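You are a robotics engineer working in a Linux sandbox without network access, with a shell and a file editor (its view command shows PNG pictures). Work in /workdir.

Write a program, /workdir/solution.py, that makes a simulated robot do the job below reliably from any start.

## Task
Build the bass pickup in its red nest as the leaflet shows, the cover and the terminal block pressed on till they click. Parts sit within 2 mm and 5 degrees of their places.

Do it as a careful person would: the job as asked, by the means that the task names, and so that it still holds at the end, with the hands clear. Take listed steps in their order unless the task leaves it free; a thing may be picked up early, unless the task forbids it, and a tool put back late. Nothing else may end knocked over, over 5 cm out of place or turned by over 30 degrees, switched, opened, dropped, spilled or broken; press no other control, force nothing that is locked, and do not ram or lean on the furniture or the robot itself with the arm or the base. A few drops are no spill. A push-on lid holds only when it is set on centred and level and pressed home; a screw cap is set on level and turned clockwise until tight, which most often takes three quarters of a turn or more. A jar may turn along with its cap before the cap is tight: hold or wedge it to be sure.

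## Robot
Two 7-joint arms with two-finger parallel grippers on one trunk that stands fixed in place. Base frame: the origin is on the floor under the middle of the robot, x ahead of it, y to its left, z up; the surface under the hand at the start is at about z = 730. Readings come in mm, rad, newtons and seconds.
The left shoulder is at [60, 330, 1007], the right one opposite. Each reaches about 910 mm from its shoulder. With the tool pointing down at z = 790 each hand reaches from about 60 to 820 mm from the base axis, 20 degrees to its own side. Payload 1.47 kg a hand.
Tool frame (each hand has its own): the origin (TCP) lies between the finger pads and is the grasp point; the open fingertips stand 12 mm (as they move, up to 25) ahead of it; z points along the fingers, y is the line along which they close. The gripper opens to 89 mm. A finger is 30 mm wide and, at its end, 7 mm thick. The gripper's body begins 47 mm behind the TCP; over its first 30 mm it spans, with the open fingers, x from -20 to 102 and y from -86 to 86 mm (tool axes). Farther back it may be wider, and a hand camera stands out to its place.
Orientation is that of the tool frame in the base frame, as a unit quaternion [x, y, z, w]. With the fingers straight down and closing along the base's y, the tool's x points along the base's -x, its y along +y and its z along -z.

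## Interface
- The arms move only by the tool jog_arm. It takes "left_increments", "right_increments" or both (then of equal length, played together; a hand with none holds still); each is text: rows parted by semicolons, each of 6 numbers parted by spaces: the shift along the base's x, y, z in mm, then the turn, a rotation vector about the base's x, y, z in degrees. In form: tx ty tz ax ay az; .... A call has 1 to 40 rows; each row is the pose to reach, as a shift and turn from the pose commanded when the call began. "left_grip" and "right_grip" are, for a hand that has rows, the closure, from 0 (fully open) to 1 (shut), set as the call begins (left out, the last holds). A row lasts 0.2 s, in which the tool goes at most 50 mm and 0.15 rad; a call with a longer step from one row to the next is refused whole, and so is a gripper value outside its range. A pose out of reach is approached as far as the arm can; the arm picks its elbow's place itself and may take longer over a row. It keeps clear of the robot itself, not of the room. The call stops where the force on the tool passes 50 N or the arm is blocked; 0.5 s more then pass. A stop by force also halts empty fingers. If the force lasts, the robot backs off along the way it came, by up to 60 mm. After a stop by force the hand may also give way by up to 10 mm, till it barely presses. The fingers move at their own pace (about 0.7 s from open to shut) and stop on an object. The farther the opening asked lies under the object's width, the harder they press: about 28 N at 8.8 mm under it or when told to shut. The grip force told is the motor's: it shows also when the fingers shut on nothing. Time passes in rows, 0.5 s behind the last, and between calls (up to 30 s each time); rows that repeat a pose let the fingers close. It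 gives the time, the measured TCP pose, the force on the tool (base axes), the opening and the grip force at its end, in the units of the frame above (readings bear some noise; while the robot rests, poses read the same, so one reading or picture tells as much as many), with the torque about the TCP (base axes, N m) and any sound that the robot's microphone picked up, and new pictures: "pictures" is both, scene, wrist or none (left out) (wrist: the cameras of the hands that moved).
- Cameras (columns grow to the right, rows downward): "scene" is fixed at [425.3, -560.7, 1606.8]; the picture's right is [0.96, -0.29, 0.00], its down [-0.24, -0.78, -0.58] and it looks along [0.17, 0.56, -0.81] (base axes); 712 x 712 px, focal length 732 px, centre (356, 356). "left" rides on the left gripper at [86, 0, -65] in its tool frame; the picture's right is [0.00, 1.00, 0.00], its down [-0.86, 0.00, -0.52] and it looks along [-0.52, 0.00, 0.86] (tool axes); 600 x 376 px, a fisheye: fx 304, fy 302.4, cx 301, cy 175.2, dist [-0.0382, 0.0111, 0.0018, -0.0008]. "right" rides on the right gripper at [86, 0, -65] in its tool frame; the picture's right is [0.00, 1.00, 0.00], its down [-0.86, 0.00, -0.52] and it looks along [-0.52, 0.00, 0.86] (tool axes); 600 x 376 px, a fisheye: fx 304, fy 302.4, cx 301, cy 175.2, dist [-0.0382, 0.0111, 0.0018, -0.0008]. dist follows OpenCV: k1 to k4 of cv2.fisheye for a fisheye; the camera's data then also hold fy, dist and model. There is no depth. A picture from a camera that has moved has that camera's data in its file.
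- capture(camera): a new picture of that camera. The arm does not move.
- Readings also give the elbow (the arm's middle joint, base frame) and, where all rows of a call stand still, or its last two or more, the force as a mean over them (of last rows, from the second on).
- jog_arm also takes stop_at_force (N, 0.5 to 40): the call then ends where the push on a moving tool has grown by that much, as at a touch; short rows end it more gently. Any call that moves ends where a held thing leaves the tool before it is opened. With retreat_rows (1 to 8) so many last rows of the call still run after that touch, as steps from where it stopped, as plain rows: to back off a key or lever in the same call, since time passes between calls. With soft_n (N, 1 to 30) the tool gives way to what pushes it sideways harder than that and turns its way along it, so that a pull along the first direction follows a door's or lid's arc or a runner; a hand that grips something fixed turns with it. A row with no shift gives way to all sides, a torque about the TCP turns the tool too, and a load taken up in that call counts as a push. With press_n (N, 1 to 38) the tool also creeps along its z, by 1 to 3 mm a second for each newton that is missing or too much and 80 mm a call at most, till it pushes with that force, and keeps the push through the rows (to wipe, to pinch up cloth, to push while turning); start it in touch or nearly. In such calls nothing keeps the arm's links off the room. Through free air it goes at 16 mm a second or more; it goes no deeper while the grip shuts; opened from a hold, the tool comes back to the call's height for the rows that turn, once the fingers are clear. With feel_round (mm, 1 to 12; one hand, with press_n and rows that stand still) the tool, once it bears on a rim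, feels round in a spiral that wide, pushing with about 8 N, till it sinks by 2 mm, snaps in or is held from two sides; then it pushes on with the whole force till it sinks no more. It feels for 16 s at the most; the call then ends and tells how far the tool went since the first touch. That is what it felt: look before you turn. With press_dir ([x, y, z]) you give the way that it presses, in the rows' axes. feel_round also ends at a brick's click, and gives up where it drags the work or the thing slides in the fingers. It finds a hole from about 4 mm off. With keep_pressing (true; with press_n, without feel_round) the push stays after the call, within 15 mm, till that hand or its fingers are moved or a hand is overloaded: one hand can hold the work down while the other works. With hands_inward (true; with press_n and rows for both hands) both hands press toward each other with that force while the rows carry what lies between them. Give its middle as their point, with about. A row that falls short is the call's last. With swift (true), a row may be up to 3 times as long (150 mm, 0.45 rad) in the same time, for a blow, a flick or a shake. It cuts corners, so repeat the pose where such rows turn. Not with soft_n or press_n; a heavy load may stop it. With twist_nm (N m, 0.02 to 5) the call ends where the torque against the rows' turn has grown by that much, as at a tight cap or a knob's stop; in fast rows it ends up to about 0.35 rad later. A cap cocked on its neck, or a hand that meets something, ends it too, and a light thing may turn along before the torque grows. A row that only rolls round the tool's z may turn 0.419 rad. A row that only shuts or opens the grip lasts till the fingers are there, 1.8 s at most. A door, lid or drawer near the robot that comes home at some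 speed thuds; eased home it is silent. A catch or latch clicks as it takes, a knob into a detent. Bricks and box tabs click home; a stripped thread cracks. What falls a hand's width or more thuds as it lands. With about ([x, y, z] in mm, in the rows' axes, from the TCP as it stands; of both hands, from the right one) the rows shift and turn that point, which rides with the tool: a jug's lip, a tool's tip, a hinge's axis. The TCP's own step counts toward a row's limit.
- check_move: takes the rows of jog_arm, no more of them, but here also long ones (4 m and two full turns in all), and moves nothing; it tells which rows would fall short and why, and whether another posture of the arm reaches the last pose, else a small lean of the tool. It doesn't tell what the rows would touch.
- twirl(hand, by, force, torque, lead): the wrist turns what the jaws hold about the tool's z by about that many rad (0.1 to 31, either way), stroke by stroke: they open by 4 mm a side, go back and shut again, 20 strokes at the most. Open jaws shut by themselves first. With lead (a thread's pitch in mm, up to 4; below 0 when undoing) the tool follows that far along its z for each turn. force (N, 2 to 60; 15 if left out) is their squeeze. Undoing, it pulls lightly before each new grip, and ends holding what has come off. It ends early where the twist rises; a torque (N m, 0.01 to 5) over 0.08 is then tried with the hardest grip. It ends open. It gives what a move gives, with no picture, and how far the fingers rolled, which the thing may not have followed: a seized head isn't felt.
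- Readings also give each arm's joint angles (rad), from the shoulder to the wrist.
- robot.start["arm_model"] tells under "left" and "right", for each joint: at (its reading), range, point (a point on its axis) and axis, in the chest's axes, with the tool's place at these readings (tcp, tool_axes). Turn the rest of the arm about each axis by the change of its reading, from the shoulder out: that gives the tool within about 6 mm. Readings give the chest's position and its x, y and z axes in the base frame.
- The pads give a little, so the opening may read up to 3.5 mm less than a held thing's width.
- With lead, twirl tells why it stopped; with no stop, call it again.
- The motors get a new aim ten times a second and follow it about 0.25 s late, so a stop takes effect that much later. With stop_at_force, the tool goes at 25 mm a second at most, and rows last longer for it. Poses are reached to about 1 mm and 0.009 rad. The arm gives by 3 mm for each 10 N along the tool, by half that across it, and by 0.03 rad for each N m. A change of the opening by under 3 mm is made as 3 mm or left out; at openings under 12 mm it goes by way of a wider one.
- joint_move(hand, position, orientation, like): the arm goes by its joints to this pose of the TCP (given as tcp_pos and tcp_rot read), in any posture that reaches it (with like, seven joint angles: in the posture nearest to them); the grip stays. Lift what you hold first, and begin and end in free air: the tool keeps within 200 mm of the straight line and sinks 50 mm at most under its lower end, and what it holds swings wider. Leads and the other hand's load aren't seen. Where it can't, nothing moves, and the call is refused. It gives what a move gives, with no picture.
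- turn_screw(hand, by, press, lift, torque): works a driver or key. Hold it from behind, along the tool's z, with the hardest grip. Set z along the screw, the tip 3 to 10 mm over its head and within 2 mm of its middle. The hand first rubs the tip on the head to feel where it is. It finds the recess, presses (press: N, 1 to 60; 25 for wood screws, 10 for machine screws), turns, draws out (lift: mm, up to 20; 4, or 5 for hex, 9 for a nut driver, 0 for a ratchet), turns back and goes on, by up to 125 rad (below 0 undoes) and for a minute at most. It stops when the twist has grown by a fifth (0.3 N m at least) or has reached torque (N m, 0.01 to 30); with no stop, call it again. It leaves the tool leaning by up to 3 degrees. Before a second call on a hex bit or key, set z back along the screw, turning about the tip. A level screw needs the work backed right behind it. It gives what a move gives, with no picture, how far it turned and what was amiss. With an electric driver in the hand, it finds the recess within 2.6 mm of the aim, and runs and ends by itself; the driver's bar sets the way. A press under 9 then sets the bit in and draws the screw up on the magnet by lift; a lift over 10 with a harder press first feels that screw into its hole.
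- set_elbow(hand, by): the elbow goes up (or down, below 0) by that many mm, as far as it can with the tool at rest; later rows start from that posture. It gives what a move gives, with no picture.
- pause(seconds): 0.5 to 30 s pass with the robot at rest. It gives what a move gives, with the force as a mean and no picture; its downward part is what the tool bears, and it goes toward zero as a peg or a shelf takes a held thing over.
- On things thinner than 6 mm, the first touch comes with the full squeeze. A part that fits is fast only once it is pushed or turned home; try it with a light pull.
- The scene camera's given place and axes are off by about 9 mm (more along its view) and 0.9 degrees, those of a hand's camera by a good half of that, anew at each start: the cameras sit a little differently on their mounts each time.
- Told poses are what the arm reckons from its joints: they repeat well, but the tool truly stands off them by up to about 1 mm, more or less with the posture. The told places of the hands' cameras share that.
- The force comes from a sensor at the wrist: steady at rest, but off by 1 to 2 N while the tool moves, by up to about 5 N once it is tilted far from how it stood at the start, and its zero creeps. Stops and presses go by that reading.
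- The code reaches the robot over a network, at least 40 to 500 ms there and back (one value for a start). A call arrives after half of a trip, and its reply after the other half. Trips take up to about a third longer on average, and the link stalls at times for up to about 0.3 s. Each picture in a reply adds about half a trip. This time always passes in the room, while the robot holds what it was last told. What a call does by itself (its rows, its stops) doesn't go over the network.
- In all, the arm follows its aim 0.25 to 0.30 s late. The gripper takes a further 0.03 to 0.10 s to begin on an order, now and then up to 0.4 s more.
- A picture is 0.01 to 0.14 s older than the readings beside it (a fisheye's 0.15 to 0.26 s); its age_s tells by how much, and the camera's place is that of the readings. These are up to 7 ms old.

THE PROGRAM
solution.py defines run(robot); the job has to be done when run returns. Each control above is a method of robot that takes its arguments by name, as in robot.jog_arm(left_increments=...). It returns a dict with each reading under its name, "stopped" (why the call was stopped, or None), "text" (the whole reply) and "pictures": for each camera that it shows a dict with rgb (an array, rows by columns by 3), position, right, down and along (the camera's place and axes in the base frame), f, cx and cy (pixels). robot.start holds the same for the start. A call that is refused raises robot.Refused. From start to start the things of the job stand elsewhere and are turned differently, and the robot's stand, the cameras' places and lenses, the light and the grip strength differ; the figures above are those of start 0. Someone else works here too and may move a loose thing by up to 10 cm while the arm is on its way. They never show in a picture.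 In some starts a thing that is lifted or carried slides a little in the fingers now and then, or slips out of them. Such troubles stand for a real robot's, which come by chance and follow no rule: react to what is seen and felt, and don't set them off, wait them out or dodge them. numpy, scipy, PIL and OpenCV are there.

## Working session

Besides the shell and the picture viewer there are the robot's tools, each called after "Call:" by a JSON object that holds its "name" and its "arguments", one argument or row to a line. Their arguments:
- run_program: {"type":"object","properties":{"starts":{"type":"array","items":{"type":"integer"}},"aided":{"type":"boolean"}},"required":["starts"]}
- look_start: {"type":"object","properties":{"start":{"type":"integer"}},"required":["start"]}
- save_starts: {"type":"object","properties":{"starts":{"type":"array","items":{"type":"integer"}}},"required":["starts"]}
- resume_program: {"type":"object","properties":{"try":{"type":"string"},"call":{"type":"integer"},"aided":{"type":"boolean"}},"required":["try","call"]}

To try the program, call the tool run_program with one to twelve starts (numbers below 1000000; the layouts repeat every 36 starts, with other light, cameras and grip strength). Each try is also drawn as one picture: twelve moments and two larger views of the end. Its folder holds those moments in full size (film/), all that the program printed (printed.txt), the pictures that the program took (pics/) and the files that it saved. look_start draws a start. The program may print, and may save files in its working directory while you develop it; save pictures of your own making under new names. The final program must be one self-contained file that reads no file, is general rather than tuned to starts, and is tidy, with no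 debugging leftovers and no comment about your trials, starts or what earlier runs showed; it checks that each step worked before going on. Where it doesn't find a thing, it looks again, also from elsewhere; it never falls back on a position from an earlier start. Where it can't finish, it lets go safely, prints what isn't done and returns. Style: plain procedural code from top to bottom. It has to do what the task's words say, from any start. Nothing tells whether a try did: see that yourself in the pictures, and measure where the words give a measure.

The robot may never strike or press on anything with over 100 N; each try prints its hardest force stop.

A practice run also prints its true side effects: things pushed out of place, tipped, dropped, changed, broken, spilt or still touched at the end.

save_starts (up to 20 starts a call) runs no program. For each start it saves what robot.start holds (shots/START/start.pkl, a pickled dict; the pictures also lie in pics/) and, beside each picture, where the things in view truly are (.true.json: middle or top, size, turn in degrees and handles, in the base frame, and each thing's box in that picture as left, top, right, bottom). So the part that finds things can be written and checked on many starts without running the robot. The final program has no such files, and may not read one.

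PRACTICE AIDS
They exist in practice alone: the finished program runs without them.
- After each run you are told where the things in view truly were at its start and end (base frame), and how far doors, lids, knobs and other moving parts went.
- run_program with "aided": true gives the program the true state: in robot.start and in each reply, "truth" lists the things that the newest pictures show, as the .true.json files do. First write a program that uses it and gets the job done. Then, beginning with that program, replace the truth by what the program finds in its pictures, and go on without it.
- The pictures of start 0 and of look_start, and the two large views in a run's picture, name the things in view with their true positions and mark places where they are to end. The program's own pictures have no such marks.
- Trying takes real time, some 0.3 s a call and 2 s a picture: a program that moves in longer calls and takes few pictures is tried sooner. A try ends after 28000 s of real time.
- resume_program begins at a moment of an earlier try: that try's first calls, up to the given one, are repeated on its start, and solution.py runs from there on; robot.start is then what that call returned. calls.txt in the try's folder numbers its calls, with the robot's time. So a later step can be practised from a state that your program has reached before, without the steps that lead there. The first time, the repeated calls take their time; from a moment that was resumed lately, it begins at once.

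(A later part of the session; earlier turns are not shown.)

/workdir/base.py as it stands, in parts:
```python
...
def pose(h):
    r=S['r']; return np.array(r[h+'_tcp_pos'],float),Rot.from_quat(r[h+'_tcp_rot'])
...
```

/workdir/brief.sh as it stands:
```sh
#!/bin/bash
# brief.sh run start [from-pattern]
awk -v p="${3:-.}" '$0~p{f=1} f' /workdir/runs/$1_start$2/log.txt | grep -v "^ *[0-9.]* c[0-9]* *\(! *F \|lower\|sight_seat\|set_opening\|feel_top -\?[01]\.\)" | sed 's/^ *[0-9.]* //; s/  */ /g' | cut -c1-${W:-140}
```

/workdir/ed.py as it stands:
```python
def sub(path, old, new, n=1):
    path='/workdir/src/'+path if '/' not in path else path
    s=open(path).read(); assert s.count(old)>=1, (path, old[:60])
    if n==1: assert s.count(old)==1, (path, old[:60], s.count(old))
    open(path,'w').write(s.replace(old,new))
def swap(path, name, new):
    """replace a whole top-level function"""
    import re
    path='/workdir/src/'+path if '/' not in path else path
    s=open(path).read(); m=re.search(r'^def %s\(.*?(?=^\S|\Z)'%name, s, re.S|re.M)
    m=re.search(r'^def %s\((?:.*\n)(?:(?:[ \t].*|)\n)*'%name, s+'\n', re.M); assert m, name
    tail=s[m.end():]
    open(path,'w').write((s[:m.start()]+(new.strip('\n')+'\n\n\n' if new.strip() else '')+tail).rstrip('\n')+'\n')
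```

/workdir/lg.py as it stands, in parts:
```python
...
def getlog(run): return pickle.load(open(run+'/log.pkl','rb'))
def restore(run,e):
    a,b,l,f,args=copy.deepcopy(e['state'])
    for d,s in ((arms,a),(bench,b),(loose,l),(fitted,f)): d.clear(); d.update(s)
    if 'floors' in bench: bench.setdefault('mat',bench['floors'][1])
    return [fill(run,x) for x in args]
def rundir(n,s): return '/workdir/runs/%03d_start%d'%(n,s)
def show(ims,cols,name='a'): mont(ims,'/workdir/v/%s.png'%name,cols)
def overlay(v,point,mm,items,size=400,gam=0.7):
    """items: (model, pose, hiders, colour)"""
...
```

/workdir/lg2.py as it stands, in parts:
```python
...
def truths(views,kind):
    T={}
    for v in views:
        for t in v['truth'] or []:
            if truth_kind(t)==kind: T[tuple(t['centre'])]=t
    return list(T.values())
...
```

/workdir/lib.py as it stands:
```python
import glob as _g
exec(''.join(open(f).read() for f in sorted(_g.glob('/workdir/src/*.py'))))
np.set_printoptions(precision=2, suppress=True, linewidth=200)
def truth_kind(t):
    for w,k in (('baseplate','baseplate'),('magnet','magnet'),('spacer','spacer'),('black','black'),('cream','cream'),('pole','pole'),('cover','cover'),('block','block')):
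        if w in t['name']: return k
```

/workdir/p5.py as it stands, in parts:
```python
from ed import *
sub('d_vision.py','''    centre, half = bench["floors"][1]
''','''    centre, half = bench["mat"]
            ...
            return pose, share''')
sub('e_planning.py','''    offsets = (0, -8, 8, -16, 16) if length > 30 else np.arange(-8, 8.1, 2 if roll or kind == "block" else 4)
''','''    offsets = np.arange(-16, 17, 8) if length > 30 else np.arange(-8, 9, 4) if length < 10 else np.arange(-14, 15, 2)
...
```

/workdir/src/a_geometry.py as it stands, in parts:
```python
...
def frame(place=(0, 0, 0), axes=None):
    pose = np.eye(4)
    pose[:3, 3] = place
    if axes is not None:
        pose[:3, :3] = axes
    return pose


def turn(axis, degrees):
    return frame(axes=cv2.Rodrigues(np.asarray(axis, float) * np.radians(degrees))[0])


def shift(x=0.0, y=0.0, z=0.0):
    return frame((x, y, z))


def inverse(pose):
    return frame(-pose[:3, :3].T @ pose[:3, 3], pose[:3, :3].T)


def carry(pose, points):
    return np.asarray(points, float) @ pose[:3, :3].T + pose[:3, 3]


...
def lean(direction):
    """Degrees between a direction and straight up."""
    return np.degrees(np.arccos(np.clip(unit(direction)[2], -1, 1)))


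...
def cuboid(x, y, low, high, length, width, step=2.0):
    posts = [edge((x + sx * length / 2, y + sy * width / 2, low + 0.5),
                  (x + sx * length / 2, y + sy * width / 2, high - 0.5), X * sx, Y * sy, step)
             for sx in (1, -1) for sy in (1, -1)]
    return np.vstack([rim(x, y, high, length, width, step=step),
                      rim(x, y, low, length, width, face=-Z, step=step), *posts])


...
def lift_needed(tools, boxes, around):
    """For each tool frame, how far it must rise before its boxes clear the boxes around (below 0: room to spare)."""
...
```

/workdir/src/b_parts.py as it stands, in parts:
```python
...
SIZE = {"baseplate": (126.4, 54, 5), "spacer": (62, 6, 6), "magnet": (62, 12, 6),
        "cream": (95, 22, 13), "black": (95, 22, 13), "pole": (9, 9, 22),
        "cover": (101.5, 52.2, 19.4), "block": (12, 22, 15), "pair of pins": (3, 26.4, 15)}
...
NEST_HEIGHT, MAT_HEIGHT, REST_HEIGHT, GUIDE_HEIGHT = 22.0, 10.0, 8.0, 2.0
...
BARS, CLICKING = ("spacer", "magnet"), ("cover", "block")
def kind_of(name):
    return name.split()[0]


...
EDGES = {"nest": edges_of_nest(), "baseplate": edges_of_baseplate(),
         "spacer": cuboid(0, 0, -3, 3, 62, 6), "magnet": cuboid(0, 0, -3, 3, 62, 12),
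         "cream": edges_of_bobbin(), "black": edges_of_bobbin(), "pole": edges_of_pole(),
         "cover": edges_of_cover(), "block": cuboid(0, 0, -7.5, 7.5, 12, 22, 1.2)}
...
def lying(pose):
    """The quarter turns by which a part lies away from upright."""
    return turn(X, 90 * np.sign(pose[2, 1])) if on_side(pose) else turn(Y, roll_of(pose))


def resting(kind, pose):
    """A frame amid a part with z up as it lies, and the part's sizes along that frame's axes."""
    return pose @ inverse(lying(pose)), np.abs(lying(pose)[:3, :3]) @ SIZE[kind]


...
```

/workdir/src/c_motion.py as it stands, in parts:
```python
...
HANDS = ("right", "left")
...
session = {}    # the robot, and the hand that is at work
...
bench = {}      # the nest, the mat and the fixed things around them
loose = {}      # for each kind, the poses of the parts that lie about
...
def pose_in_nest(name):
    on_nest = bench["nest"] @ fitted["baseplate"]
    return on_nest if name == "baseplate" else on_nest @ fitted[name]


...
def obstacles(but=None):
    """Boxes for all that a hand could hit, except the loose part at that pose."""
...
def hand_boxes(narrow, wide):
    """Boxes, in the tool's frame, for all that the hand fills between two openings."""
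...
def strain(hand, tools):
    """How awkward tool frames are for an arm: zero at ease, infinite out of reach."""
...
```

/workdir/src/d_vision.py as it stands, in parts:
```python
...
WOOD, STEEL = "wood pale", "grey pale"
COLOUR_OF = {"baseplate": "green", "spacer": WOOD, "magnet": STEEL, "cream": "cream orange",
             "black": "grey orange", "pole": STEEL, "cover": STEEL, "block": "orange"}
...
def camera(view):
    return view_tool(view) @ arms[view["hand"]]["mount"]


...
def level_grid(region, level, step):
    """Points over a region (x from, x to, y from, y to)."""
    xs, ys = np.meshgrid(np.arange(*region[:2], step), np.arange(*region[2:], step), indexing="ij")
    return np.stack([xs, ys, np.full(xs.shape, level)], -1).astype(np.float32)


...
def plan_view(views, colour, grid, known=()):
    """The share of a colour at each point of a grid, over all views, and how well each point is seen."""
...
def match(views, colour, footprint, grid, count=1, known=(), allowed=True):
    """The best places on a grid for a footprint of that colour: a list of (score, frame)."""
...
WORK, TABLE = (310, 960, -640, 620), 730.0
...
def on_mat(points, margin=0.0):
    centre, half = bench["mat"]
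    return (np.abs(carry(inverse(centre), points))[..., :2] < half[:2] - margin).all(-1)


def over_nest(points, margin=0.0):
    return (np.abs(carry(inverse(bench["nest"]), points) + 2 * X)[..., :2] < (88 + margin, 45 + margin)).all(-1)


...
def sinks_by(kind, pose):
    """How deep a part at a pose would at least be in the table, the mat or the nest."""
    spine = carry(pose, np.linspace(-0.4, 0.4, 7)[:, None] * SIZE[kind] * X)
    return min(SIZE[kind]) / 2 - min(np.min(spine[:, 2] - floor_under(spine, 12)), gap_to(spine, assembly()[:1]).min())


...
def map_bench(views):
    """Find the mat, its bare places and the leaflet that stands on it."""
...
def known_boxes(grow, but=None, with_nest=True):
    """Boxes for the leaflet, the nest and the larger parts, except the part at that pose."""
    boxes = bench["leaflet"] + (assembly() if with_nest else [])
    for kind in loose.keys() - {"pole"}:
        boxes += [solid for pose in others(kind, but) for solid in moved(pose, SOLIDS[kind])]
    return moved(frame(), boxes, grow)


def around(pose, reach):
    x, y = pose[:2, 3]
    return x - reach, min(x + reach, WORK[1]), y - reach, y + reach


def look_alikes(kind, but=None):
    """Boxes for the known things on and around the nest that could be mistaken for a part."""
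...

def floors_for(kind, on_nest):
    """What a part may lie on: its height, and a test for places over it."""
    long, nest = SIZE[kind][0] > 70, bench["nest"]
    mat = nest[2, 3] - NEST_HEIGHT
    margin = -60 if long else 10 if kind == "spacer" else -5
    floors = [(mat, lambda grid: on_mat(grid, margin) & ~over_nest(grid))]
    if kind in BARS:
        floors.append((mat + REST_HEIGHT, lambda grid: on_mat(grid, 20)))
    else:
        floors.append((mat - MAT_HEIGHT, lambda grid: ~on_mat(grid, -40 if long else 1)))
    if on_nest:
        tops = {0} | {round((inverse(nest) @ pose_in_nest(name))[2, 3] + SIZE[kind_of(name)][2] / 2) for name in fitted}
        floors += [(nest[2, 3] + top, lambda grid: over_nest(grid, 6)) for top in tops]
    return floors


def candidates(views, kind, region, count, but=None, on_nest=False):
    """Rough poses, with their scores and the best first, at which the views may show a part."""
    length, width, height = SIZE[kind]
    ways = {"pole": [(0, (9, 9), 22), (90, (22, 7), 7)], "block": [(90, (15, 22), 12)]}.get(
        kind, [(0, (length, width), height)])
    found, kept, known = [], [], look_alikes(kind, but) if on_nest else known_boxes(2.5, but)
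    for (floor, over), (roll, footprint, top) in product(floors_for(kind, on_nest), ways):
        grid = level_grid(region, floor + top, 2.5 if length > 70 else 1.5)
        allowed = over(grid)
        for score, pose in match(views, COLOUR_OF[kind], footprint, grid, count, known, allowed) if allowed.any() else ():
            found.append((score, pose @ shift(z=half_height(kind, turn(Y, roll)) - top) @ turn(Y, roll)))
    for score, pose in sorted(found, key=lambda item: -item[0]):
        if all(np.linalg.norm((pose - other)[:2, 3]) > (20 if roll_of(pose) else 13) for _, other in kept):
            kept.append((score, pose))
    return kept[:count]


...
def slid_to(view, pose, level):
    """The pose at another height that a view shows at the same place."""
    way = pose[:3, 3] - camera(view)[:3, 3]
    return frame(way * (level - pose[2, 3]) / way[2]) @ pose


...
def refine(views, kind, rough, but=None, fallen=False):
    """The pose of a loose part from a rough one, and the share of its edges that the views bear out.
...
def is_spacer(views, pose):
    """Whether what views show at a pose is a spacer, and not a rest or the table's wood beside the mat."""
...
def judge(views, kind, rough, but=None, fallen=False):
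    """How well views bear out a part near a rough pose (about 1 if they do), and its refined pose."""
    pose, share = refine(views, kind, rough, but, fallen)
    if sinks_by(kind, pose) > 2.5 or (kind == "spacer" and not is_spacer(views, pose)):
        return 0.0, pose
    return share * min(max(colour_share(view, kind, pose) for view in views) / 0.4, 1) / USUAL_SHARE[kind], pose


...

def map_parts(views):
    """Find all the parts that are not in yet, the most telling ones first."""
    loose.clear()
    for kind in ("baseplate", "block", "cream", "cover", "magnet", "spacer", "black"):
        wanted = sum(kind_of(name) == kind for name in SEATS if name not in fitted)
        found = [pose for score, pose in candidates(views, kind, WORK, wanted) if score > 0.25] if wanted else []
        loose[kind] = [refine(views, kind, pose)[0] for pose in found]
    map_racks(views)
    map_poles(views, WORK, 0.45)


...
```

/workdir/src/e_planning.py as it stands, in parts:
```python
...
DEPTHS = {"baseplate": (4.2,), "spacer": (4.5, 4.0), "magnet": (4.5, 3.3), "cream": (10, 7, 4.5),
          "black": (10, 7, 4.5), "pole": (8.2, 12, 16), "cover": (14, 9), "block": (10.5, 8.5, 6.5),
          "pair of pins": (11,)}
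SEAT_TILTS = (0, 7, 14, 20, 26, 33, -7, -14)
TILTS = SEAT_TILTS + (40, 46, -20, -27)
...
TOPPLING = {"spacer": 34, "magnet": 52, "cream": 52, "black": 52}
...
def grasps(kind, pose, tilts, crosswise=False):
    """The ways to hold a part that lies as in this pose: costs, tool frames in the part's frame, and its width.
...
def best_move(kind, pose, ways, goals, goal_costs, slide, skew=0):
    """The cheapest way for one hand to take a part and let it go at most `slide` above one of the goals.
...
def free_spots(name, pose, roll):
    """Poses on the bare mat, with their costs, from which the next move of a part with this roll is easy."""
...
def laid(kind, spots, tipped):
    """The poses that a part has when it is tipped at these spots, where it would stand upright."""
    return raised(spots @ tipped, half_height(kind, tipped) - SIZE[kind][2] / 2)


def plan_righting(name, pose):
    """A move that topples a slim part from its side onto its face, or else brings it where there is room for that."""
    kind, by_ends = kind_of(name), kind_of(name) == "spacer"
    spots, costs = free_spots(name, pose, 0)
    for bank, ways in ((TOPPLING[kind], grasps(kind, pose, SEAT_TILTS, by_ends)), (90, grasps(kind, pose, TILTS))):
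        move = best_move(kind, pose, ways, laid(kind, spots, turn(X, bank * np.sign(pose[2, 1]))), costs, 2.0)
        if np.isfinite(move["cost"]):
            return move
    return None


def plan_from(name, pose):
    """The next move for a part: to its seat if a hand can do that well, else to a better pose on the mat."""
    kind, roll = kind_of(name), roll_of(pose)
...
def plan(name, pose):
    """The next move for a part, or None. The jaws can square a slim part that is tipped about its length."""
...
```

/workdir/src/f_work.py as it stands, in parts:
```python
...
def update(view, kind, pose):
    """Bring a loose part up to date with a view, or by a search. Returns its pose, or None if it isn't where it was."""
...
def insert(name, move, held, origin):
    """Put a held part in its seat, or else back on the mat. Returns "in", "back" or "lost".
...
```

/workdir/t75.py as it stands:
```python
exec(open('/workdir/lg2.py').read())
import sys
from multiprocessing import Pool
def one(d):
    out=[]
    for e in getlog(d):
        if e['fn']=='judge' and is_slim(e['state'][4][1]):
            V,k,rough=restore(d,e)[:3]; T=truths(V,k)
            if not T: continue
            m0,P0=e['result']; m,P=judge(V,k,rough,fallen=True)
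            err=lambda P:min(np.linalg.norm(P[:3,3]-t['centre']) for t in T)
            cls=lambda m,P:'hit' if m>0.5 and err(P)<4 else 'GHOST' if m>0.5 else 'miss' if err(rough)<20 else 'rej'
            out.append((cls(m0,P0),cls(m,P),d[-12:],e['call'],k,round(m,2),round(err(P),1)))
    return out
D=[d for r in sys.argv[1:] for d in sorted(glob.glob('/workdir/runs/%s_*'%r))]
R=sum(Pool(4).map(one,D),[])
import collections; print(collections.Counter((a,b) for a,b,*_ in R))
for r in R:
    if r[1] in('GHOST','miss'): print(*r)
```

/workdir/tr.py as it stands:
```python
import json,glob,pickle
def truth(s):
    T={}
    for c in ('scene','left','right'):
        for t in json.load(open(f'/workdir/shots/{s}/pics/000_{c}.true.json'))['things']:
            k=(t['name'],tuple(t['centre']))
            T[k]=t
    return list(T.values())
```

```bash
cd /workdir && cat > t77.py <<'EOF'
exec(open('/workdir/lg2.py').read())
d=rundir(27,229); L=getlog(d)
bare=[e for e in L if e['fn']=='map_parts'][0]['bare']
e=[e for e in L if e['fn']=='plan' and e['call']==123][0]
n,P=restore(d,e); bench['bare']=bare.astype(np.float32); session.update(failed=[],hand='right')
costs,holds,w=grasps('spacer',P,SEAT_TILTS,True); print(len(holds),w)
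rest=obstacles(but=P); takes=P@holds
tl=np.round(np.degrees(np.arcsin(takes[:,2,0])))
l=lift_needed(takes,hand_boxes(w,w+4.5),rest[2:]); f=lift_needed(takes,hand_boxes(w,w+2),bench['floors'])
for t in np.unique(tl):
    k=tl==t; print(t,k.sum(),'lift %.1f floor %.1f'%(l[k].min(),f[k].min()),'strain',[round(float(strain(h,takes[k]).min()),1) for h in HANDS])
print([ (b[0][:3,3].round(),b[1].round()) for b in rest[2:] if np.linalg.norm((b[0]-P)[:2,3])<75])
EOF
python3 t77.py
```

```text
128 62.0
-14.0 14 lift -20.0 floor -2.0 strain [0.0, 0.0]
-7.0 24 lift -20.0 floor -2.0 strain [0.0, 0.0]
-0.0 28 lift -20.0 floor -2.0 strain [0.0, 0.0]
7.0 24 lift -20.0 floor -2.0 strain [0.0, 0.0]
14.0 14 lift -20.0 floor -2.0 strain [0.0, 0.0]
20.0 8 lift -20.0 floor -2.0 strain [0.0, 0.0]
26.0 8 lift -20.0 floor -2.0 strain [0.0, 0.0]
33.0 8 lift -20.0 floor -2.0 strain [0.0, 0.0]
[(array([589.,  54., 744.]), array([ 6., 19.,  4.])), (array([620., -25., 751.]), array([ 7.,  7., 12.]))]
```

```bash
cd /workdir && cat >> t77.py <<'EOF'
spots,c=free_spots(n,P,0)
for D in((4.5,4.0),(4.5,3.6),(4.5,3.3)):
    DEPTHS['spacer']=D
    for sl in(2,3,5):
        m=best_move('spacer',P,grasps('spacer',P,SEAT_TILTS,True),laid('spacer',spots,turn(X,34*np.sign(P[2,1]))),c,sl); print(D,sl,m['cost'],m.get('drop'))
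EOF
python3 t77.py | tail -9; grep -h "take spacer.*open 72" runs/027_*/log.txt | cut -c1-100
```

```text
(4.5, 4.0) 2 inf None
(4.5, 4.0) 3 inf None
(4.5, 4.0) 5 inf None
(4.5, 3.6) 2 inf None
(4.5, 3.6) 3 inf None
(4.5, 3.6) 5 inf None
(4.5, 3.3) 2 inf None
(4.5, 3.3) 3 inf None
(4.5, 3.3) 5 inf None
 358.7 c125 take spacer left tilt -0 cost 2.0 drop 0.0 open 72 seat False w 61.9 
 340.1 c121 take spacer left tilt -0 cost 2.5 drop 0.0 open 72 seat False w 62.0 
 537.6 c180 take spacer right tilt 26 cost 8.6 drop 0.0 open 72 seat False w 0.0 FAILED
 795.5 c251 take spacer right tilt -7 cost 4.2 drop 0.0 open 72 seat False w 62.0 
 859.4 c284 take spacer left tilt -0 cost 2.5 drop 0.0 open 72 seat False w 62.0 
1083.0 c372 take spacer right tilt -0 cost 3.8 drop 0.0 open 72 seat False w 62.0 
 227.9 c85 take spacer right tilt -0 cost 2.1 drop 0.0 open 72 seat False w 61.9 
 202.1 c72 take spacer left tilt -0 cost 2.3 drop 0.0 open 72 seat False w 61.9 
 320.9 c125 take spacer left tilt -0 cost 2.1 drop 0.0 open 72 seat False w 61.9 
```

```bash
cd /workdir && cat >> t77.py <<'EOF'
G=laid('spacer',spots,turn(X,34*np.sign(P[2,1]))); print(len(G), P.round(2), G[0].round(2))
costs,holds,w=grasps('spacer',P,SEAT_TILTS,True)
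for g in np.argsort(costs)[[0,1,30,31,60,61]]:
    puts=G@holds[g]; s=np.array([strain(h,puts) for h in HANDS]); dr=lift_needed(puts,hand_boxes(w,w+4.5),rest)
    print('%.1f'%costs[g],'take tilt %.0f'%lean(-(P@holds[g])[:3,2]),'put tilt %.0f'%lean(-puts[0][:3,2]),np.isfinite(s).sum(1),'drop',np.sort(dr)[[0,len(dr)//2]].round(1), 'short',lift_needed((P@holds[g])[None],hand_boxes(w,w+2),bench['floors']).round(1))
EOF
python3 t77.py | tail -14
```

```text
(4.5, 3.3) 5 inf None
222 [[  1.     0.    -0.01 571.45]
 [ -0.01   0.    -1.     0.31]
 [  0.     1.     0.   742.6 ]
 [  0.     0.     0.     1.  ]] [[  1.     0.     0.   570.  ]
 [  0.     0.83  -0.56   0.  ]
 [  0.     0.56   0.83 743.76]
 [  0.     0.     0.     1.  ]]
1.1 take tilt 0 put tilt 56 [137  77] drop [ 9.1 17.4] short [-1.5]
1.1 take tilt 0 put tilt 56 [129  70] drop [35. 53.] short [-1.5]
2.1 take tilt 7 put tilt 49 [133  74] drop [26.5 44.8] short [-1.5]
2.1 take tilt 7 put tilt 63 [0 0] drop [ 2.2 16.1] short [-1.5]
3.2 take tilt 7 put tilt 63 [0 0] drop [43.4 63.4] short [-2.7]
3.2 take tilt 7 put tilt 49 [141  83] drop [ 9.7 11.9] short [-2.7]
```

```bash
cd /workdir && cat >> t77.py <<'EOF'
R=[]
for g in range(len(holds)):
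    puts=G@holds[g]; s=np.array([strain(h,puts) for h in HANDS]).min(0); dr=lift_needed(puts,hand_boxes(w,w+4.5),rest)
    fl=lift_needed(puts[:1],hand_boxes(w,w+4.5),rest[:2])[0]
    if np.isfinite(s).any(): R.append((round(dr[np.isfinite(s)].min(),1),round(fl,1),round(costs[g],1),round(lean(-(P@holds[g])[:3,2])),round(lean(-puts[0][:3,2]))))
print(sorted(R)[:8]); print([t.item() for t in resting('spacer',P)[1]], inverse(lying(P)).round(1))
EOF
python3 t77.py | tail -6 | sed 's/np.float64//g'
```

```text
3.2 take tilt 7 put tilt 49 [141  83] drop [ 9.7 11.9] short [-2.7]
[((-1.5), (-1.5), (2.0), 0, 56), ((-0.8), (-0.8), (1.7), 0, 56), ((0.5), (0.5), (4.0), 7, 49), ((1.8), (1.8), (1.8), 0, 56), ((2.5), (2.5), (1.5), 0, 56), ((3.8), (3.8), (3.1), 7, 49), ((5.1), (5.1), (1.6), 0, 56), ((5.8), (5.8), (1.3), 0, 56)]
[62.0, 6.0, 6.0] [[ 1.  0.  0.  0.]
 [ 0.  0.  1.  0.]
 [ 0. -1.  0.  0.]
 [ 0.  0.  0.  1.]]
```

```bash
cd /workdir && python3 - <<'EOF'
import sys; sys.path.insert(0,'/workdir')
from ed import *
swap('e_planning.py','plan_righting','''
def plan_righting(name, pose):
    """A move that topples a slim part from its side onto a face, or else brings it where there is room for that."""
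    kind, by_ends = kind_of(name), kind_of(name) == "spacer"
    spots, costs = free_spots(name, pose, 0)
    moves = [best_move(kind, way, grasps(kind, way, SEAT_TILTS, by_ends),
                       laid(kind, spots, turn(X, TOPPLING[kind] * np.sign(way[2, 1]))), costs, 2.0)
             for way in (pose, pose @ turn(X, 180))]
    elsewhere = costs + 20 * (np.linalg.norm(spots[:, :2, 3] - pose[:2, 3], axis=1) < 40)
    moves.append(best_move(kind, pose, grasps(kind, pose, TILTS), laid(kind, spots, lying(pose)), elsewhere + 30, 2.0))
    move = min(moves, key=lambda move: move["cost"])
    return move if np.isfinite(move["cost"]) else None
''')
EOF
cat >> t77.py <<'EOF'
m=plan(n,P); print(m['cost'],m['hand'],m['width'],m['goal'].round(2))
EOF
python3 t77.py | tail -4;  ./brief.sh 027 220 "install baseplate" | grep "take\|DROP\|install\|push\|lost\|search_near\|NOT\|left the\|set_down" | cut -c1-90 | sed 's/ cost [0-9.]* drop [0-9.]*//' | head -100
```

```text
3.285135445543156 right 62.0 [[ -0.5    0.72   0.48 570.  ]
 [ -0.87  -0.41  -0.28   0.  ]
 [  0.    -0.56   0.83 743.76]
 [  0.     0.     0.     1.  ]]
c45 install baseplate True ==========
c55 take spacer left tilt -0 open 16 seat False w 5.6 
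c61 set_down spacer True
c71 take spacer right tilt -0 open 16 seat True w 5.6 
c73 DROP at [ 722.85 -116.62 806.09]
c75 insert spacer 1 lost
c82 search_near spacer True [ 712.81 -117.82 768.78 2.31 2.7 110.76]
c82 check spacer 1 NOT SEATED
c90 take spacer right tilt -0 open 66 seat False w 65.9 FAILED
c93 search_near spacer True [ 712.57 -116.08 768.94 2.46 3.68 110.68]
c103 take spacer right tilt 0 open 16 seat True w 6.4 
c111 set_down spacer True
c121 take spacer left tilt -0 open 72 seat False w 62.0 
c127 set_down spacer True
c138 take spacer right tilt -0 open 16 seat True w 5.6 
c147 install spacer 1 True ==========
c164 search_near spacer False 
c168 search_near spacer True [ 727.08 -129.53 763.65 26.61 26.16 87.29]
c172 search_near spacer True [ 727.17 -116.76 766.34 -24.87 -24.9 87.18]
c176 search_near spacer True [ 727.5 -116.9 765.83 -32.3 -31.9 85.56]
c180 take spacer right tilt 26 open 72 seat False w 0.0 FAILED
c195 search_near spacer False 
c208 search_near spacer False 
c230 take spacer left tilt 26 open 16 seat True w 5.6 
c232 DROP at [ 682.95 -115.98 809.11]
c234 insert spacer 2 lost
c242 search_near spacer True [662.97 -84.65 763.92 1.36 1.59 103.41]
c242 check spacer 2 NOT SEATED
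c251 take spacer right tilt -7 open 72 seat False w 62.0 
c257 set_down spacer True
c266 take spacer right tilt -0 open 16 seat True w 6.4 
c274 set_down spacer True
c284 take spacer left tilt -0 open 72 seat False w 62.0 
c290 set_down spacer True
c301 take spacer right tilt -0 open 16 seat True w 5.6 
c310 install spacer 2 True ==========
c319 take magnet right tilt 14 open 22 seat True w 12.0 
c321 DROP at [ 701.85 -113.82 827.09]
c323 insert magnet lost
c330 search_near magnet True [677.65 -11.08 743.05 0. 0. 147.16]
c330 check magnet NOT SEATED
c340 take magnet right tilt -0 open 22 seat True w 22.0 FAILED
c345 search_near magnet True [681.22 -6.07 743.05 0. 0. 150.93]
c354 take magnet right tilt -0 open 22 seat True w 12.0 
c363 install magnet True ==========
c372 take spacer right tilt -0 open 72 seat False w 62.0 
c378 set_down spacer True
c387 take spacer right tilt -0 open 16 seat True w 5.6 
c389 DROP at [663.05 -80.42 810.39]
c391 insert spacer 1 lost
c396 search_near spacer True [636.92 -66.29 753.84 -22.12 16.65 133.71]
c406 take spacer right tilt 21 open 16 seat True w 5.6 
c415 install spacer 1 True ==========
c422 take cream left tilt 20 open 32 seat False w 22.0 
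c428 set_down cream True
c435 take cream right tilt -0 open 32 seat True w 22.0 
c437 DROP at [ 696.95 -106.82 823.49]
c439 insert cream bobbin lost
c443 search_near cream True [635.07 -73.42 751.05 63.72 77.31 77.31]
c450 take cream right tilt -0 open 23 seat False w 12.7 
c458 set_down cream True
c465 take cream right tilt -0 open 32 seat True w 22.0 
c472 install cream bobbin True ==========
c479 take black left tilt -0 open 32 seat False w 22.0 
c480 ! the held thing left the tool F [0.1 0.7 0.5] w 0.0
c480 set_down black False
c484 search_near black True [642.2 190.1 746.55 0. 0. 22.19]
c491 take black right tilt 20 open 32 seat True w 22.0 
c493 DROP at [681.05 -61.72 835.59]
c495 insert black bobbin lost
c500 search_near black True [661.52 1.25 756.85 -57.48 -33.68 54.16]
c508 take black right tilt 12 open 23 seat False w 22.8 FAILED
c514 search_near black False 
c518 search_near black True [656.34 -3.05 751.05 -81.27 -45.86 45.86]
c524 take black right tilt -0 open 23 seat False w 13.2 
c532 set_down black True
c539 take black right tilt -0 open 32 seat True w 22.0 
c546 install black bobbin True ==========
```

```bash
cd /workdir && awk '$2 ~ /^c(14[3-9]|1[5-7][0-9]|19[0-9]|2[0-2][0-9])$/' runs/027_start220/log.txt | grep -v "lower\|sight_seat\|set_open" | sed 's/^ *[0-9.]* //; s/  */ /g' | cut -c1-150 | head -40; cat > t78.py <<'EOF'
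exec(open('/workdir/lg2.py').read())
d=rundir(27,220); L=getlog(d); ims=[]
for e in L:
    if e['fn']=='examine' and 147<e['call']<153:
        v,k,g=restore(d,e); P,sh=refine([v],k,g,g); print(g[:3,3],P[:3,3],sh,is_spacer([v],P),sinks_by(k,P),truths([v],'spacer'))
        ims.append(overlay(v,g[:3,3],70,[(EDGES[k],P,[],(0,255,255))]+[(cuboid(0,0,-h[2],h[2],2*h[0],2*h[1]),c,None,(0,0,255)) for c,h in bench['racks']],size=400))
    if e['fn']=='judge' and e['call']==172:
        V,k,g=restore(d,e); print(truths(V,'spacer'))
        ims+=[overlay(v,g[:3,3],60,[(EDGES[k],e['result'][1],[],(0,255,255))],size=400) for v in V[1:]]
show(ims[:3],3)
EOF
python3 t78.py
```

```text
c143 ! it sank and bears again, or is held from two sides {'l went since the first touch': [0.5, 0.4, -1.4]} F [-1. -0.4 1.7] w 5.6
c143 feel_in spacer 1 True [0.54 0.26 0.37] drop 1.0
c147 sight_fitted spacer 1 #147 [ 0.13 0.92 0.11 0.07 -0.3 -0.43] 0.53
c147 install spacer 1 True ==========
c147 plan spacer 2 NONE at [710.41 165.88 743.05 0. 0. 89.81]
c149 examine spacer #149 NONE
c152 judge spacer [707.39 164.66 751.05 0. 0. 90.04] 0.00
c154 judge spacer [602.38 125.19 743.05 0. 0. 179.93] 0.00
c157 judge spacer [576.16 55.49 743.05 0. 0. -0.17] 0.00
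c159 judge spacer [576.7 55.25 743.05 0. 0. 0.6 ] 0.00
c162 judge spacer [602.71 54.75 744.11 -1.33 0.67 -0.48] 0.00
c164 judge spacer [ 667.83 145.99 753.53 -114.6 5.67 126.38] 0.00
c164 search_near spacer False 
c168 judge spacer [ 727.08 -129.53 763.65 26.61 26.16 87.29] 1.10
c168 search_near spacer True [ 727.08 -129.53 763.65 26.61 26.16 87.29]
c168 plan spacer 2 NONE at [ 727.08 -129.53 763.65 26.61 26.16 87.29]
c169 examine spacer #169 NONE
c172 judge spacer [ 727.17 -116.76 766.34 -24.87 -24.9 87.18] 1.18
c172 search_near spacer True [ 727.17 -116.76 766.34 -24.87 -24.9 87.18]
c173 examine spacer #173 NONE
c176 judge spacer [ 727.5 -116.9 765.83 -32.3 -31.9 85.56] 1.14
c176 search_near spacer True [ 727.5 -116.9 765.83 -32.3 -31.9 85.56]
c179 feel_top NONE
c190 judge spacer [ 677.65 -142.54 763.06 -21.1 -20.9 88.22] 0.00
c193 judge spacer [713.32 -76.23 784.92 -43.04 48.69 79.99] 0.00
c195 judge spacer [688.72 -76.69 780.51 -64.3 -19.96 -81.39] 0.00
c195 search_near spacer False 
c198 judge spacer [690.81 -76.71 781.92 0.52 -64.94 -34.09] 0.00
c200 judge spacer [691.07 -78.15 787.45 -55.57 -41.03 -76.81] 0.00
c203 judge spacer [ 678.27 -159.21 766.32 19.46 18.06 88.3 ] 0.00
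c205 judge spacer [ 695.36 -182.9 773.85 -29.39 0.33 -0.2 ] 0.00
c208 judge spacer [577.04 54.98 743.05 0. 0. 179.83] 0.00
c208 search_near spacer False 
c220 map_parts baseplate: block:[ 715 -427 745]L cream:[818 154 747] cover:[ 548 -423 750] magnet:[678 64 751] spacer:[708 165 751] black:[663 260 747
c222 examine spacer #222 [707.07 164.92 751.05] d[-1.36 -0.31 0. ] lean 0
c225 feel_top -0.2
[710.41 165.88 743.05] [705.72 170.44 743.05] 0.5020489384370652 False 3.034293911241548e-05 [{'name': 'maple spacer', 'centre': [723.0, -117.0, 768.0], 'size': [62.0, 6.0, 6.0], 'yaw': -90.0, 'tilt': 180, 'foot_top_z': [765.0, 771.0]}, {'name': 'maple spacer', 'centre': [708.0, 165.0, 751.0], 'size': [62.0, 6.0, 6.0], 'yaw': -90.0, 'tilt': 0, 'foot_top_z': [748.0, 754.0]}]
[{'name': 'maple spacer', 'centre': [723.0, -117.0, 768.0], 'size': [62.0, 6.0, 6.0], 'yaw': -90.0, 'tilt': 180, 'foot_top_z': [765.0, 771.0]}, {'name': 'maple spacer', 'centre': [708.0, 165.0, 751.0], 'size': [62.0, 6.0, 6.0], 'yaw': -90.0, 'tilt': 0, 'foot_top_z': [748.0, 754.0]}]
```

View /workdir/v/a.png

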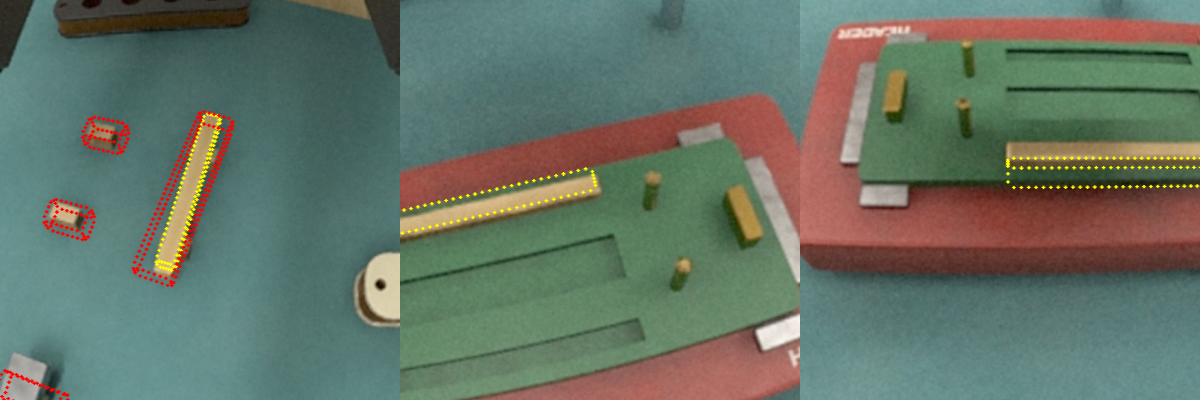

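```bash
cd /workdir && grep -h "map_parts" runs/02[567]_start220/log.txt | sed 's/pole:.*//' | cut -c1-220; grep -h "map_parts" runs/0[12]*/log.txt | grep -o "magnet:[^b]*" | grep "74[0-9]\]" | wc -l;  grep -h "map_parts" runs/0[12]*/log.txt | wc -l; for f in runs/0[12]*/log.txt; do grep -m1 "map_parts" $f | grep -o "magnet:[^b]*" | grep "74[0-9]\]" | sed "s|^|$f |"; done; cat t_plan.py | head -30; ls shots | wc -l; ls surv* 2>/dev/null | head -3
```

```text
  54.7 c14 map_parts baseplate:[514  -2 740] block:[ 716 -424  746]L cream:[817 153 747] cover:[ 547 -421  750] magnet:[677  65 751] spacer:[668 165 751],[708 165 751] black:[662 258 747] 
  56.3 c14 map_parts baseplate:[513  -3 739] block:[ 715 -425  746]L cream:[816 154 747] cover:[ 546 -422  750] magnet:[678  66 751] spacer:[668 165 751],[707 165 751] black:[662 258 747] 
  57.1 c14 map_parts baseplate:[513  -3 739] block:[ 715 -424  746]L cream:[817 153 747] cover:[ 546 -421  750] magnet:[677  65 751] spacer:[668 165 751],[710 166 743] black:[662 258 747] 
 713.0 c220 map_parts baseplate: block:[ 715 -427  745]L cream:[818 154 747] cover:[ 548 -423  750] magnet:[678  64 751] spacer:[708 165 751] black:[663 260 747] 
28
93
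runs/013_start144/log.txt magnet:[677 116 751] spacer:[669 216 751],[709 217 749] 
runs/013_start145/log.txt magnet:[628 265 750] spacer:[657 364 749],[618 367 741] 
runs/013_start147/log.txt magnet:[627 166 750] spacer:[659 266 749],[618 265 751] 
runs/013_start151/log.txt magnet:[627 266 748] spacer:[618 367 743],[658 364 750] 
runs/015_start152/log.txt magnet:[628 267 748] spacer:[658 366 749],[618 366 749] 
runs/015_start153/log.txt magnet:[678 116 750] spacer:[669 215 750],[708 215 749] 
runs/015_start155/log.txt magnet:[628 166 750] spacer:[659 265 749],[618 265 751] 
runs/015_start160/log.txt magnet:[679  64 751] spacer:[669 168 742],[707 163 751] 
runs/015_start161/log.txt magnet:[677 266 750] spacer:[668 366 751],[707 366 749] 
runs/015_start163/log.txt magnet:[627 266 750] spacer:[657 366 750],[617 367 744] 
runs/016_start152/log.txt magnet:[628 266 748] spacer:[658 366 748],[618 366 749] 
runs/016_start155/log.txt magnet:[627 166 750] spacer:[618 265 751],[658 266 748] 
runs/018_start222/log.txt magnet:[629 165 749] spacer:[618 264 749],[658 264 749] 
runs/019_start146/log.txt magnet:[627 216 751] spacer:[617 316 743],[657 314 751] 
runs/019_start151/log.txt magnet:[626 264 749] spacer:[618 367 741],[658 364 749] 
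runs/019_start222/log.txt magnet:[629 165 750] spacer:[617 264 750],[658 266 742] 
runs/020_start230/log.txt magnet:[626 265 751] spacer:[619 367 743],[658 365 751] 
runs/020_start237/log.txt magnet:[625 166 749] spacer:[615 263 749],[655 263 749] 
runs/021_start237/log.txt magnet:[625 166 749] spacer:[614 264 749],[654 264 749] 
runs/023_start237/log.txt magnet:[626 166 749] spacer:[616 263 749],[656 263 749] 
runs/024_start237/log.txt magnet:[625 166 749] spacer:[655 264 749],[615 264 749] 
runs/027_start220/log.txt magnet:[677  65 751] spacer:[668 165 751],[710 166 743] 
exec(open('lib.py').read())
from tr import truth
import sys,time
def dry(s):
    session.clear(); session['failed']=[]; out=[]; t0=time.process_time()
    for h in HANDS: arms[h]=dict(arms.get(h,{'offset':np.zeros(3)}),told=shift(400,470*SIDE[h],950)@DOWN)
    for name in SEATS:
        k=kind_of(name); line=name[:3]; odd=False
        if not loose.get(k): out.append(name+' missing'); fitted[name]=SEATS[name]; continue
        pose=loose[k][0]
        for it in range(6):
            m=plan(name,pose)
            if not m: line+=' FAIL'; odd=True; loose[k].pop(0); fitted[name]=SEATS[name]; break
            session['hand']=m['hand']; put=m['goal']@m['grasp']; arms[m['hand']]['told']=put
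            sk=heading((inverse(pose)@m['take']@inverse(m['grasp']))[:3,0]) if k!='pole' else 0
            line+=' %s%d/%d(%.0f,d%.0f%s%s)'%(m['hand'][0].upper(),lean(-m['take'][:3,2])*np.sign(m['take'][2,0]),lean(-put[:3,2])*np.sign(put[2,0]),m['cost'],m['drop'],',sk%d'%round(sk) if abs(sk)>1 else '',',x' if m['width']!=SIZE[k][1] else '')
            if m.get('seat'): loose[k].pop(0); fitted[name]=SEATS[name]; odd|=m['cost']>7; break
            odd=True; pose=m['goal']; r=roll_of(pose); pose=shift(*pose[:2,3],bench['nest'][2,3]-NEST_HEIGHT+half_height(k,turn(Y,r)))@turn(Z,heading(pose[:3,1])-90)@turn(Y,r); loose[k][0]=pose
        else: line+=' LOOP'; loose[k].pop(0); fitted[name]=SEATS[name]
        if odd: out.append(line)
    print(s,bench['nest'][:2,3].round(),'%.0fs'%(time.process_time()-t0),' | '.join(out))
if __name__=='__main__':
  for s in map(int,sys.argv[1:]):
    world_from_truth(truth(s)); dry(s)
40
```

```bash
cd /workdir && python3 - <<'EOF'
import sys; sys.path.insert(0,'/workdir')
from ed import *
swap('d_vision.py','is_spacer','''
def is_spacer(views, pose, but):
    """Whether what views show at a pose is a spacer, and not a short rest, its twin or the table's wood."""
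    share, seen = plan_view(views, WOOD, carry(pose, level_grid((-27, 28, 0, 1), 3, 1.0)), look_alikes("spacer", but))
    return np.mean((share < 0.4) & (seen > 0.02)) < 0.25 and np.mean(share > 0.4) > 0.4 and on_mat(pose[:3, 3], 3)
''')
sub('d_vision.py','not is_spacer(views, pose))','not is_spacer(views, pose, but))')
sub('d_vision.py','''        loose[kind] = [refine(views, kind, pose)[0] for pose in found]
''','''        loose[kind] = [max((refine(views, kind, start) for start in levels_of(views, kind, pose)), key=lambda result: result[1])[0]
                       for pose in found]
''')
sub('d_vision.py','''def map_parts(views):''','''def levels_of(views, kind, pose):
    """A rough pose; for a bar, both the one on the mat and the one on rests that the nearest view shows alike."""
    view = min(views, key=lambda view: np.linalg.norm((camera(view) - pose)[:3, 3]))
    low = bench["nest"][2, 3] - NEST_HEIGHT + SIZE[kind][2] / 2
    return [slid_to(view, pose, low + rest) for rest in (0, REST_HEIGHT)] if kind in BARS else [pose]


def map_parts(views):''')
EOF
cat > t79.py <<'EOF'
exec(open('/workdir/lg2.py').read())
from multiprocessing import Pool
def one(d):
    e=[e for e in getlog(d) if e['fn']=='map_parts'][0]; V,=restore(d,e); out=[]
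    old=e['loose']; loose.clear(); loose.update({k:old[k] for k in("baseplate", "block", "cream", "cover")})
    for k in('magnet','spacer'):
        found=[p for s,p in candidates(V,k,WORK,1+(k=='spacer')) if s>0.25]
        R=[[refine(V,k,s) for s in levels_of(V,k,p)] for p in found]
        loose[k]=[max(r,key=lambda x:x[1])[0] for r in R]
        out+=[(round(r[1][1]-r[0][1],2),d[-12:],k,round(r[0][1],2),round(r[1][1],2),round(p[2,3])) for r,p in zip(R,found)]
    return out
D=[d for r in('013','015','016','019','020','027') for d in sorted(glob.glob('/workdir/runs/%s_*'%r)) if os.path.exists(d+'/log.pkl')]
D=list({d[-3:]:d for d in D}.values())+[rundir(15,163),rundir(15,160),rundir(13,151)]
R=sorted(sum(Pool(2).map(one,D),[])); print(len(R),np.median([r[0] for r in R]))
for r in R[:10]: print(*r)
EOF
timeout 570 python3 t79.py
```

```text
99 0.08
-0.13 020_start233 spacer 0.52 0.39 751
-0.12 020_start233 spacer 0.49 0.36 751
-0.07 027_start231 spacer 0.46 0.39 751
-0.06 013_start144 spacer 0.52 0.47 751
-0.06 027_start220 spacer 0.58 0.52 751
-0.05 016_start155 spacer 0.48 0.43 751
-0.04 019_start222 spacer 0.54 0.5 750
-0.04 020_start230 spacer 0.43 0.39 743
-0.04 020_start237 magnet 0.35 0.31 749
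-0.04 027_start231 spacer 0.46 0.43 751
```

```bash
cd /workdir && timeout 570 python3 t75.py 026 027 | cut -c1-220
```

```text
Counter({('hit', 'hit'): 68, ('rej', 'rej'): 21, ('miss', 'miss'): 7, ('GHOST', 'GHOST'): 5, ('GHOST', 'miss'): 4, ('GHOST', 'hit'): 3, ('miss', 'hit'): 2, ('GHOST', 'rej'): 2})
miss miss 026_start220 318 cream 0.45 5.7
GHOST GHOST 026_start220 367 black 0.56 7.1
GHOST miss 026_start220 376 black 0.48 11.6
miss miss 026_start220 380 black 0.45 7.1
GHOST miss 026_start220 387 black 0.0 15.0
miss miss 026_start220 391 black 0.44 8.3
GHOST miss 026_start220 406 black 0.0 10.8
miss miss 026_start220 410 black 0.46 0.6
miss miss 026_start220 416 black 0.49 6.8
GHOST GHOST 027_start219 231 black 0.52 7.4
GHOST GHOST 027_start220 82 spacer 1.08 8.4
GHOST GHOST 027_start220 93 spacer 1.09 7.6
GHOST miss 027_start220 176 spacer 0.0 5.0
miss miss 027_start220 183 spacer 0.0 12.7
GHOST GHOST 027_start220 500 black 0.54 8.5
miss miss 027_start220 512 black 0.39 5.4
```

```bash
cd /workdir && python3 - <<'EOF'
import sys; sys.path.insert(0,'/workdir')
from ed import *
swap('d_vision.py','levels_of','')
sub('d_vision.py','''        loose[kind] = [max((refine(views, kind, start) for start in levels_of(views, kind, pose)), key=lambda result: result[1])[0]
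                       for pose in found]
''','''        loose[kind] = [refine(views, kind, pose)[0] for pose in found]
''')
EOF
cat > t79.py <<'EOF'
exec(open('/workdir/lg2.py').read())
from multiprocessing import Pool
def one(d):
  out=[]
  for i,e in enumerate([e for e in getlog(d) if e['fn']=='map_parts']):
    V,=restore(d,e)
    if not V[0]['truth'] or 'mat' not in bench: continue
    old=e['loose']; loose.clear(); loose.update({k:old[k] for k in("baseplate", "block", "cream", "cover")}); mat=bench['nest'][2,3]-22
    for k in('magnet','spacer'):
        for t in truths(V,k):
            c=np.array(t['centre'])
            if c[2]>753 or not on_mat(c): continue
            s=[match(V,COLOUR_OF[k],SIZE[k][:2],g,1,known_boxes(2.5),np.linalg.norm(g[...,:2]-c[:2],axis=-1)<12)[0][0] for g in [level_grid(around(frame(c),70),mat+6+r,1.5) for r in(0,8)]]
            out.append((round(s[1]-s[0],2),d[-12:],i,k,round(s[0],2),round(s[1],2),c[2]))
  return out
D=[d for r in('013','015','016','018','019','020','025','027') for d in sorted(glob.glob('/workdir/runs/%s_*'%r)) if os.path.exists(d+'/log.pkl')]
R=sorted(sum(Pool(2).map(one,D),[])); A=[r for r in R if r[-1]>749]; print(len(A),np.percentile([r[0] for r in A],(0,5,10,25,50,75)))
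for r in A[:5]: print(*r)
print([(r[0],r[3]) for r in R if r[-1]<749])
EOF
timeout 570 python3 t79.py
```

```text
167 [-0.09  0.    0.01  0.03  0.06  0.17]
-0.09 013_start146 1 spacer 0.82 0.72 751.0
-0.02 013_start151 0 spacer 0.83 0.8 751.0
-0.02 015_start163 0 spacer 0.85 0.83 751.0
-0.01 018_start220 0 spacer 0.86 0.85 751.0
-0.0 013_start145 0 spacer 0.84 0.84 751.0
[]
```

```bash
cd /workdir && python3 - <<'EOF'
import sys; sys.path.insert(0,'/workdir')
from ed import *
swap('d_vision.py','floors_for','''
def floors_for(kind, on_nest):
    """What a part may lie on: its height, a test for places over it, and how much it is favoured in doubt."""
    long, nest = SIZE[kind][0] > 70, bench["nest"]
    mat = nest[2, 3] - NEST_HEIGHT
    margin = -60 if long else 10 if kind == "spacer" else -5
    floors = [(mat, lambda grid: on_mat(grid, margin) & ~over_nest(grid), 0)]
    if kind in BARS:
        floors.append((mat + REST_HEIGHT, lambda grid: on_mat(grid, 20), 0 if on_nest else 0.1))
    else:
        floors.append((mat - MAT_HEIGHT, lambda grid: ~on_mat(grid, -40 if long else 1), 0))
    if on_nest:
        tops = {0} | {round((inverse(nest) @ pose_in_nest(name))[2, 3] + SIZE[kind_of(name)][2] / 2) for name in fitted}
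        floors += [(nest[2, 3] + top, lambda grid: over_nest(grid, 6), 0) for top in tops]
    return floors
''')
sub('d_vision.py','for (floor, over), (roll,','for (floor, over, favour), (roll,')
sub('d_vision.py','found.append((score, pose @ shift(z=half','found.append((score + favour, pose @ shift(z=half')
EOF
cat > t80.py <<'EOF'
exec(open('/workdir/lg2.py').read())
from multiprocessing import Pool
def one(d):
    e=[e for e in getlog(d) if e['fn']=='map_parts'][0]; V,=restore(d,e)
    if not V[0]['truth']: return ''
    map_bench(V); map_parts(V); out=''
    for k in loose:
        T=[t['centre'] for t in truths(V,k)]
        err=[min(np.linalg.norm(p[:3,3]-t) for t in T) for p in loose[k]] if T else []
        if len(T)!=len(err) or max(err+[0])>4.5: out+=' %s %d/%d %.0f'%(k,len(err),len(T),max(err+[0]))
    return d[-12:]+out if out else ''
D=[d for r in('013','015','016','019','020','025','027') for d in sorted(glob.glob('/workdir/runs/%s_*'%r)) if os.path.exists(d+'/log.pkl')]
D=list({d[-3:]:d for d in D}.values())+[rundir(15,163),rundir(15,160),rundir(13,151)]
print(len(D),'|'.join(filter(None,Pool(2).map(one,D))))
EOF
timeout 570 python3 t80.py
```

```text
35 013_start144 baseplate 1/1 7|013_start145 baseplate 1/1 8|013_start147 baseplate 1/1 8|013_start148 baseplate 1/1 9|013_start149 baseplate 1/1 8|013_start150 baseplate 1/1 8|016_start152 baseplate 1/1 7|016_start153 baseplate 1/1 9|016_start154 baseplate 1/1 7|016_start155 baseplate 1/1 8|016_start156 baseplate 1/1 8|016_start157 baseplate 1/1 8|015_start158 baseplate 1/1 7|016_start159 baseplate 1/1 8|016_start160 baseplate 1/1 8|016_start161 baseplate 1/1 8|016_start162 baseplate 1/1 8|015_start163 baseplate 1/1 8|025_start222 baseplate 1/1 8|020_start230 baseplate 1/1 7|020_start233 baseplate 1/1 7|020_start237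 baseplate 1/1 7 cover 1/1 5 pole 8/8 5|020_start243 baseplate 1/1 8|025_start216 baseplate 1/1 8|025_start217 baseplate 1/1 9|027_start219 baseplate 1/1 9|027_start220 baseplate 1/1 9|027_start225 baseplate 1/1 7|027_start229 baseplate 1/1 8|027_start231 baseplate 1/1 9|015_start163 baseplate 1/1 8|015_start160 baseplate 1/1 8|013_start151 baseplate 1/1 7
```

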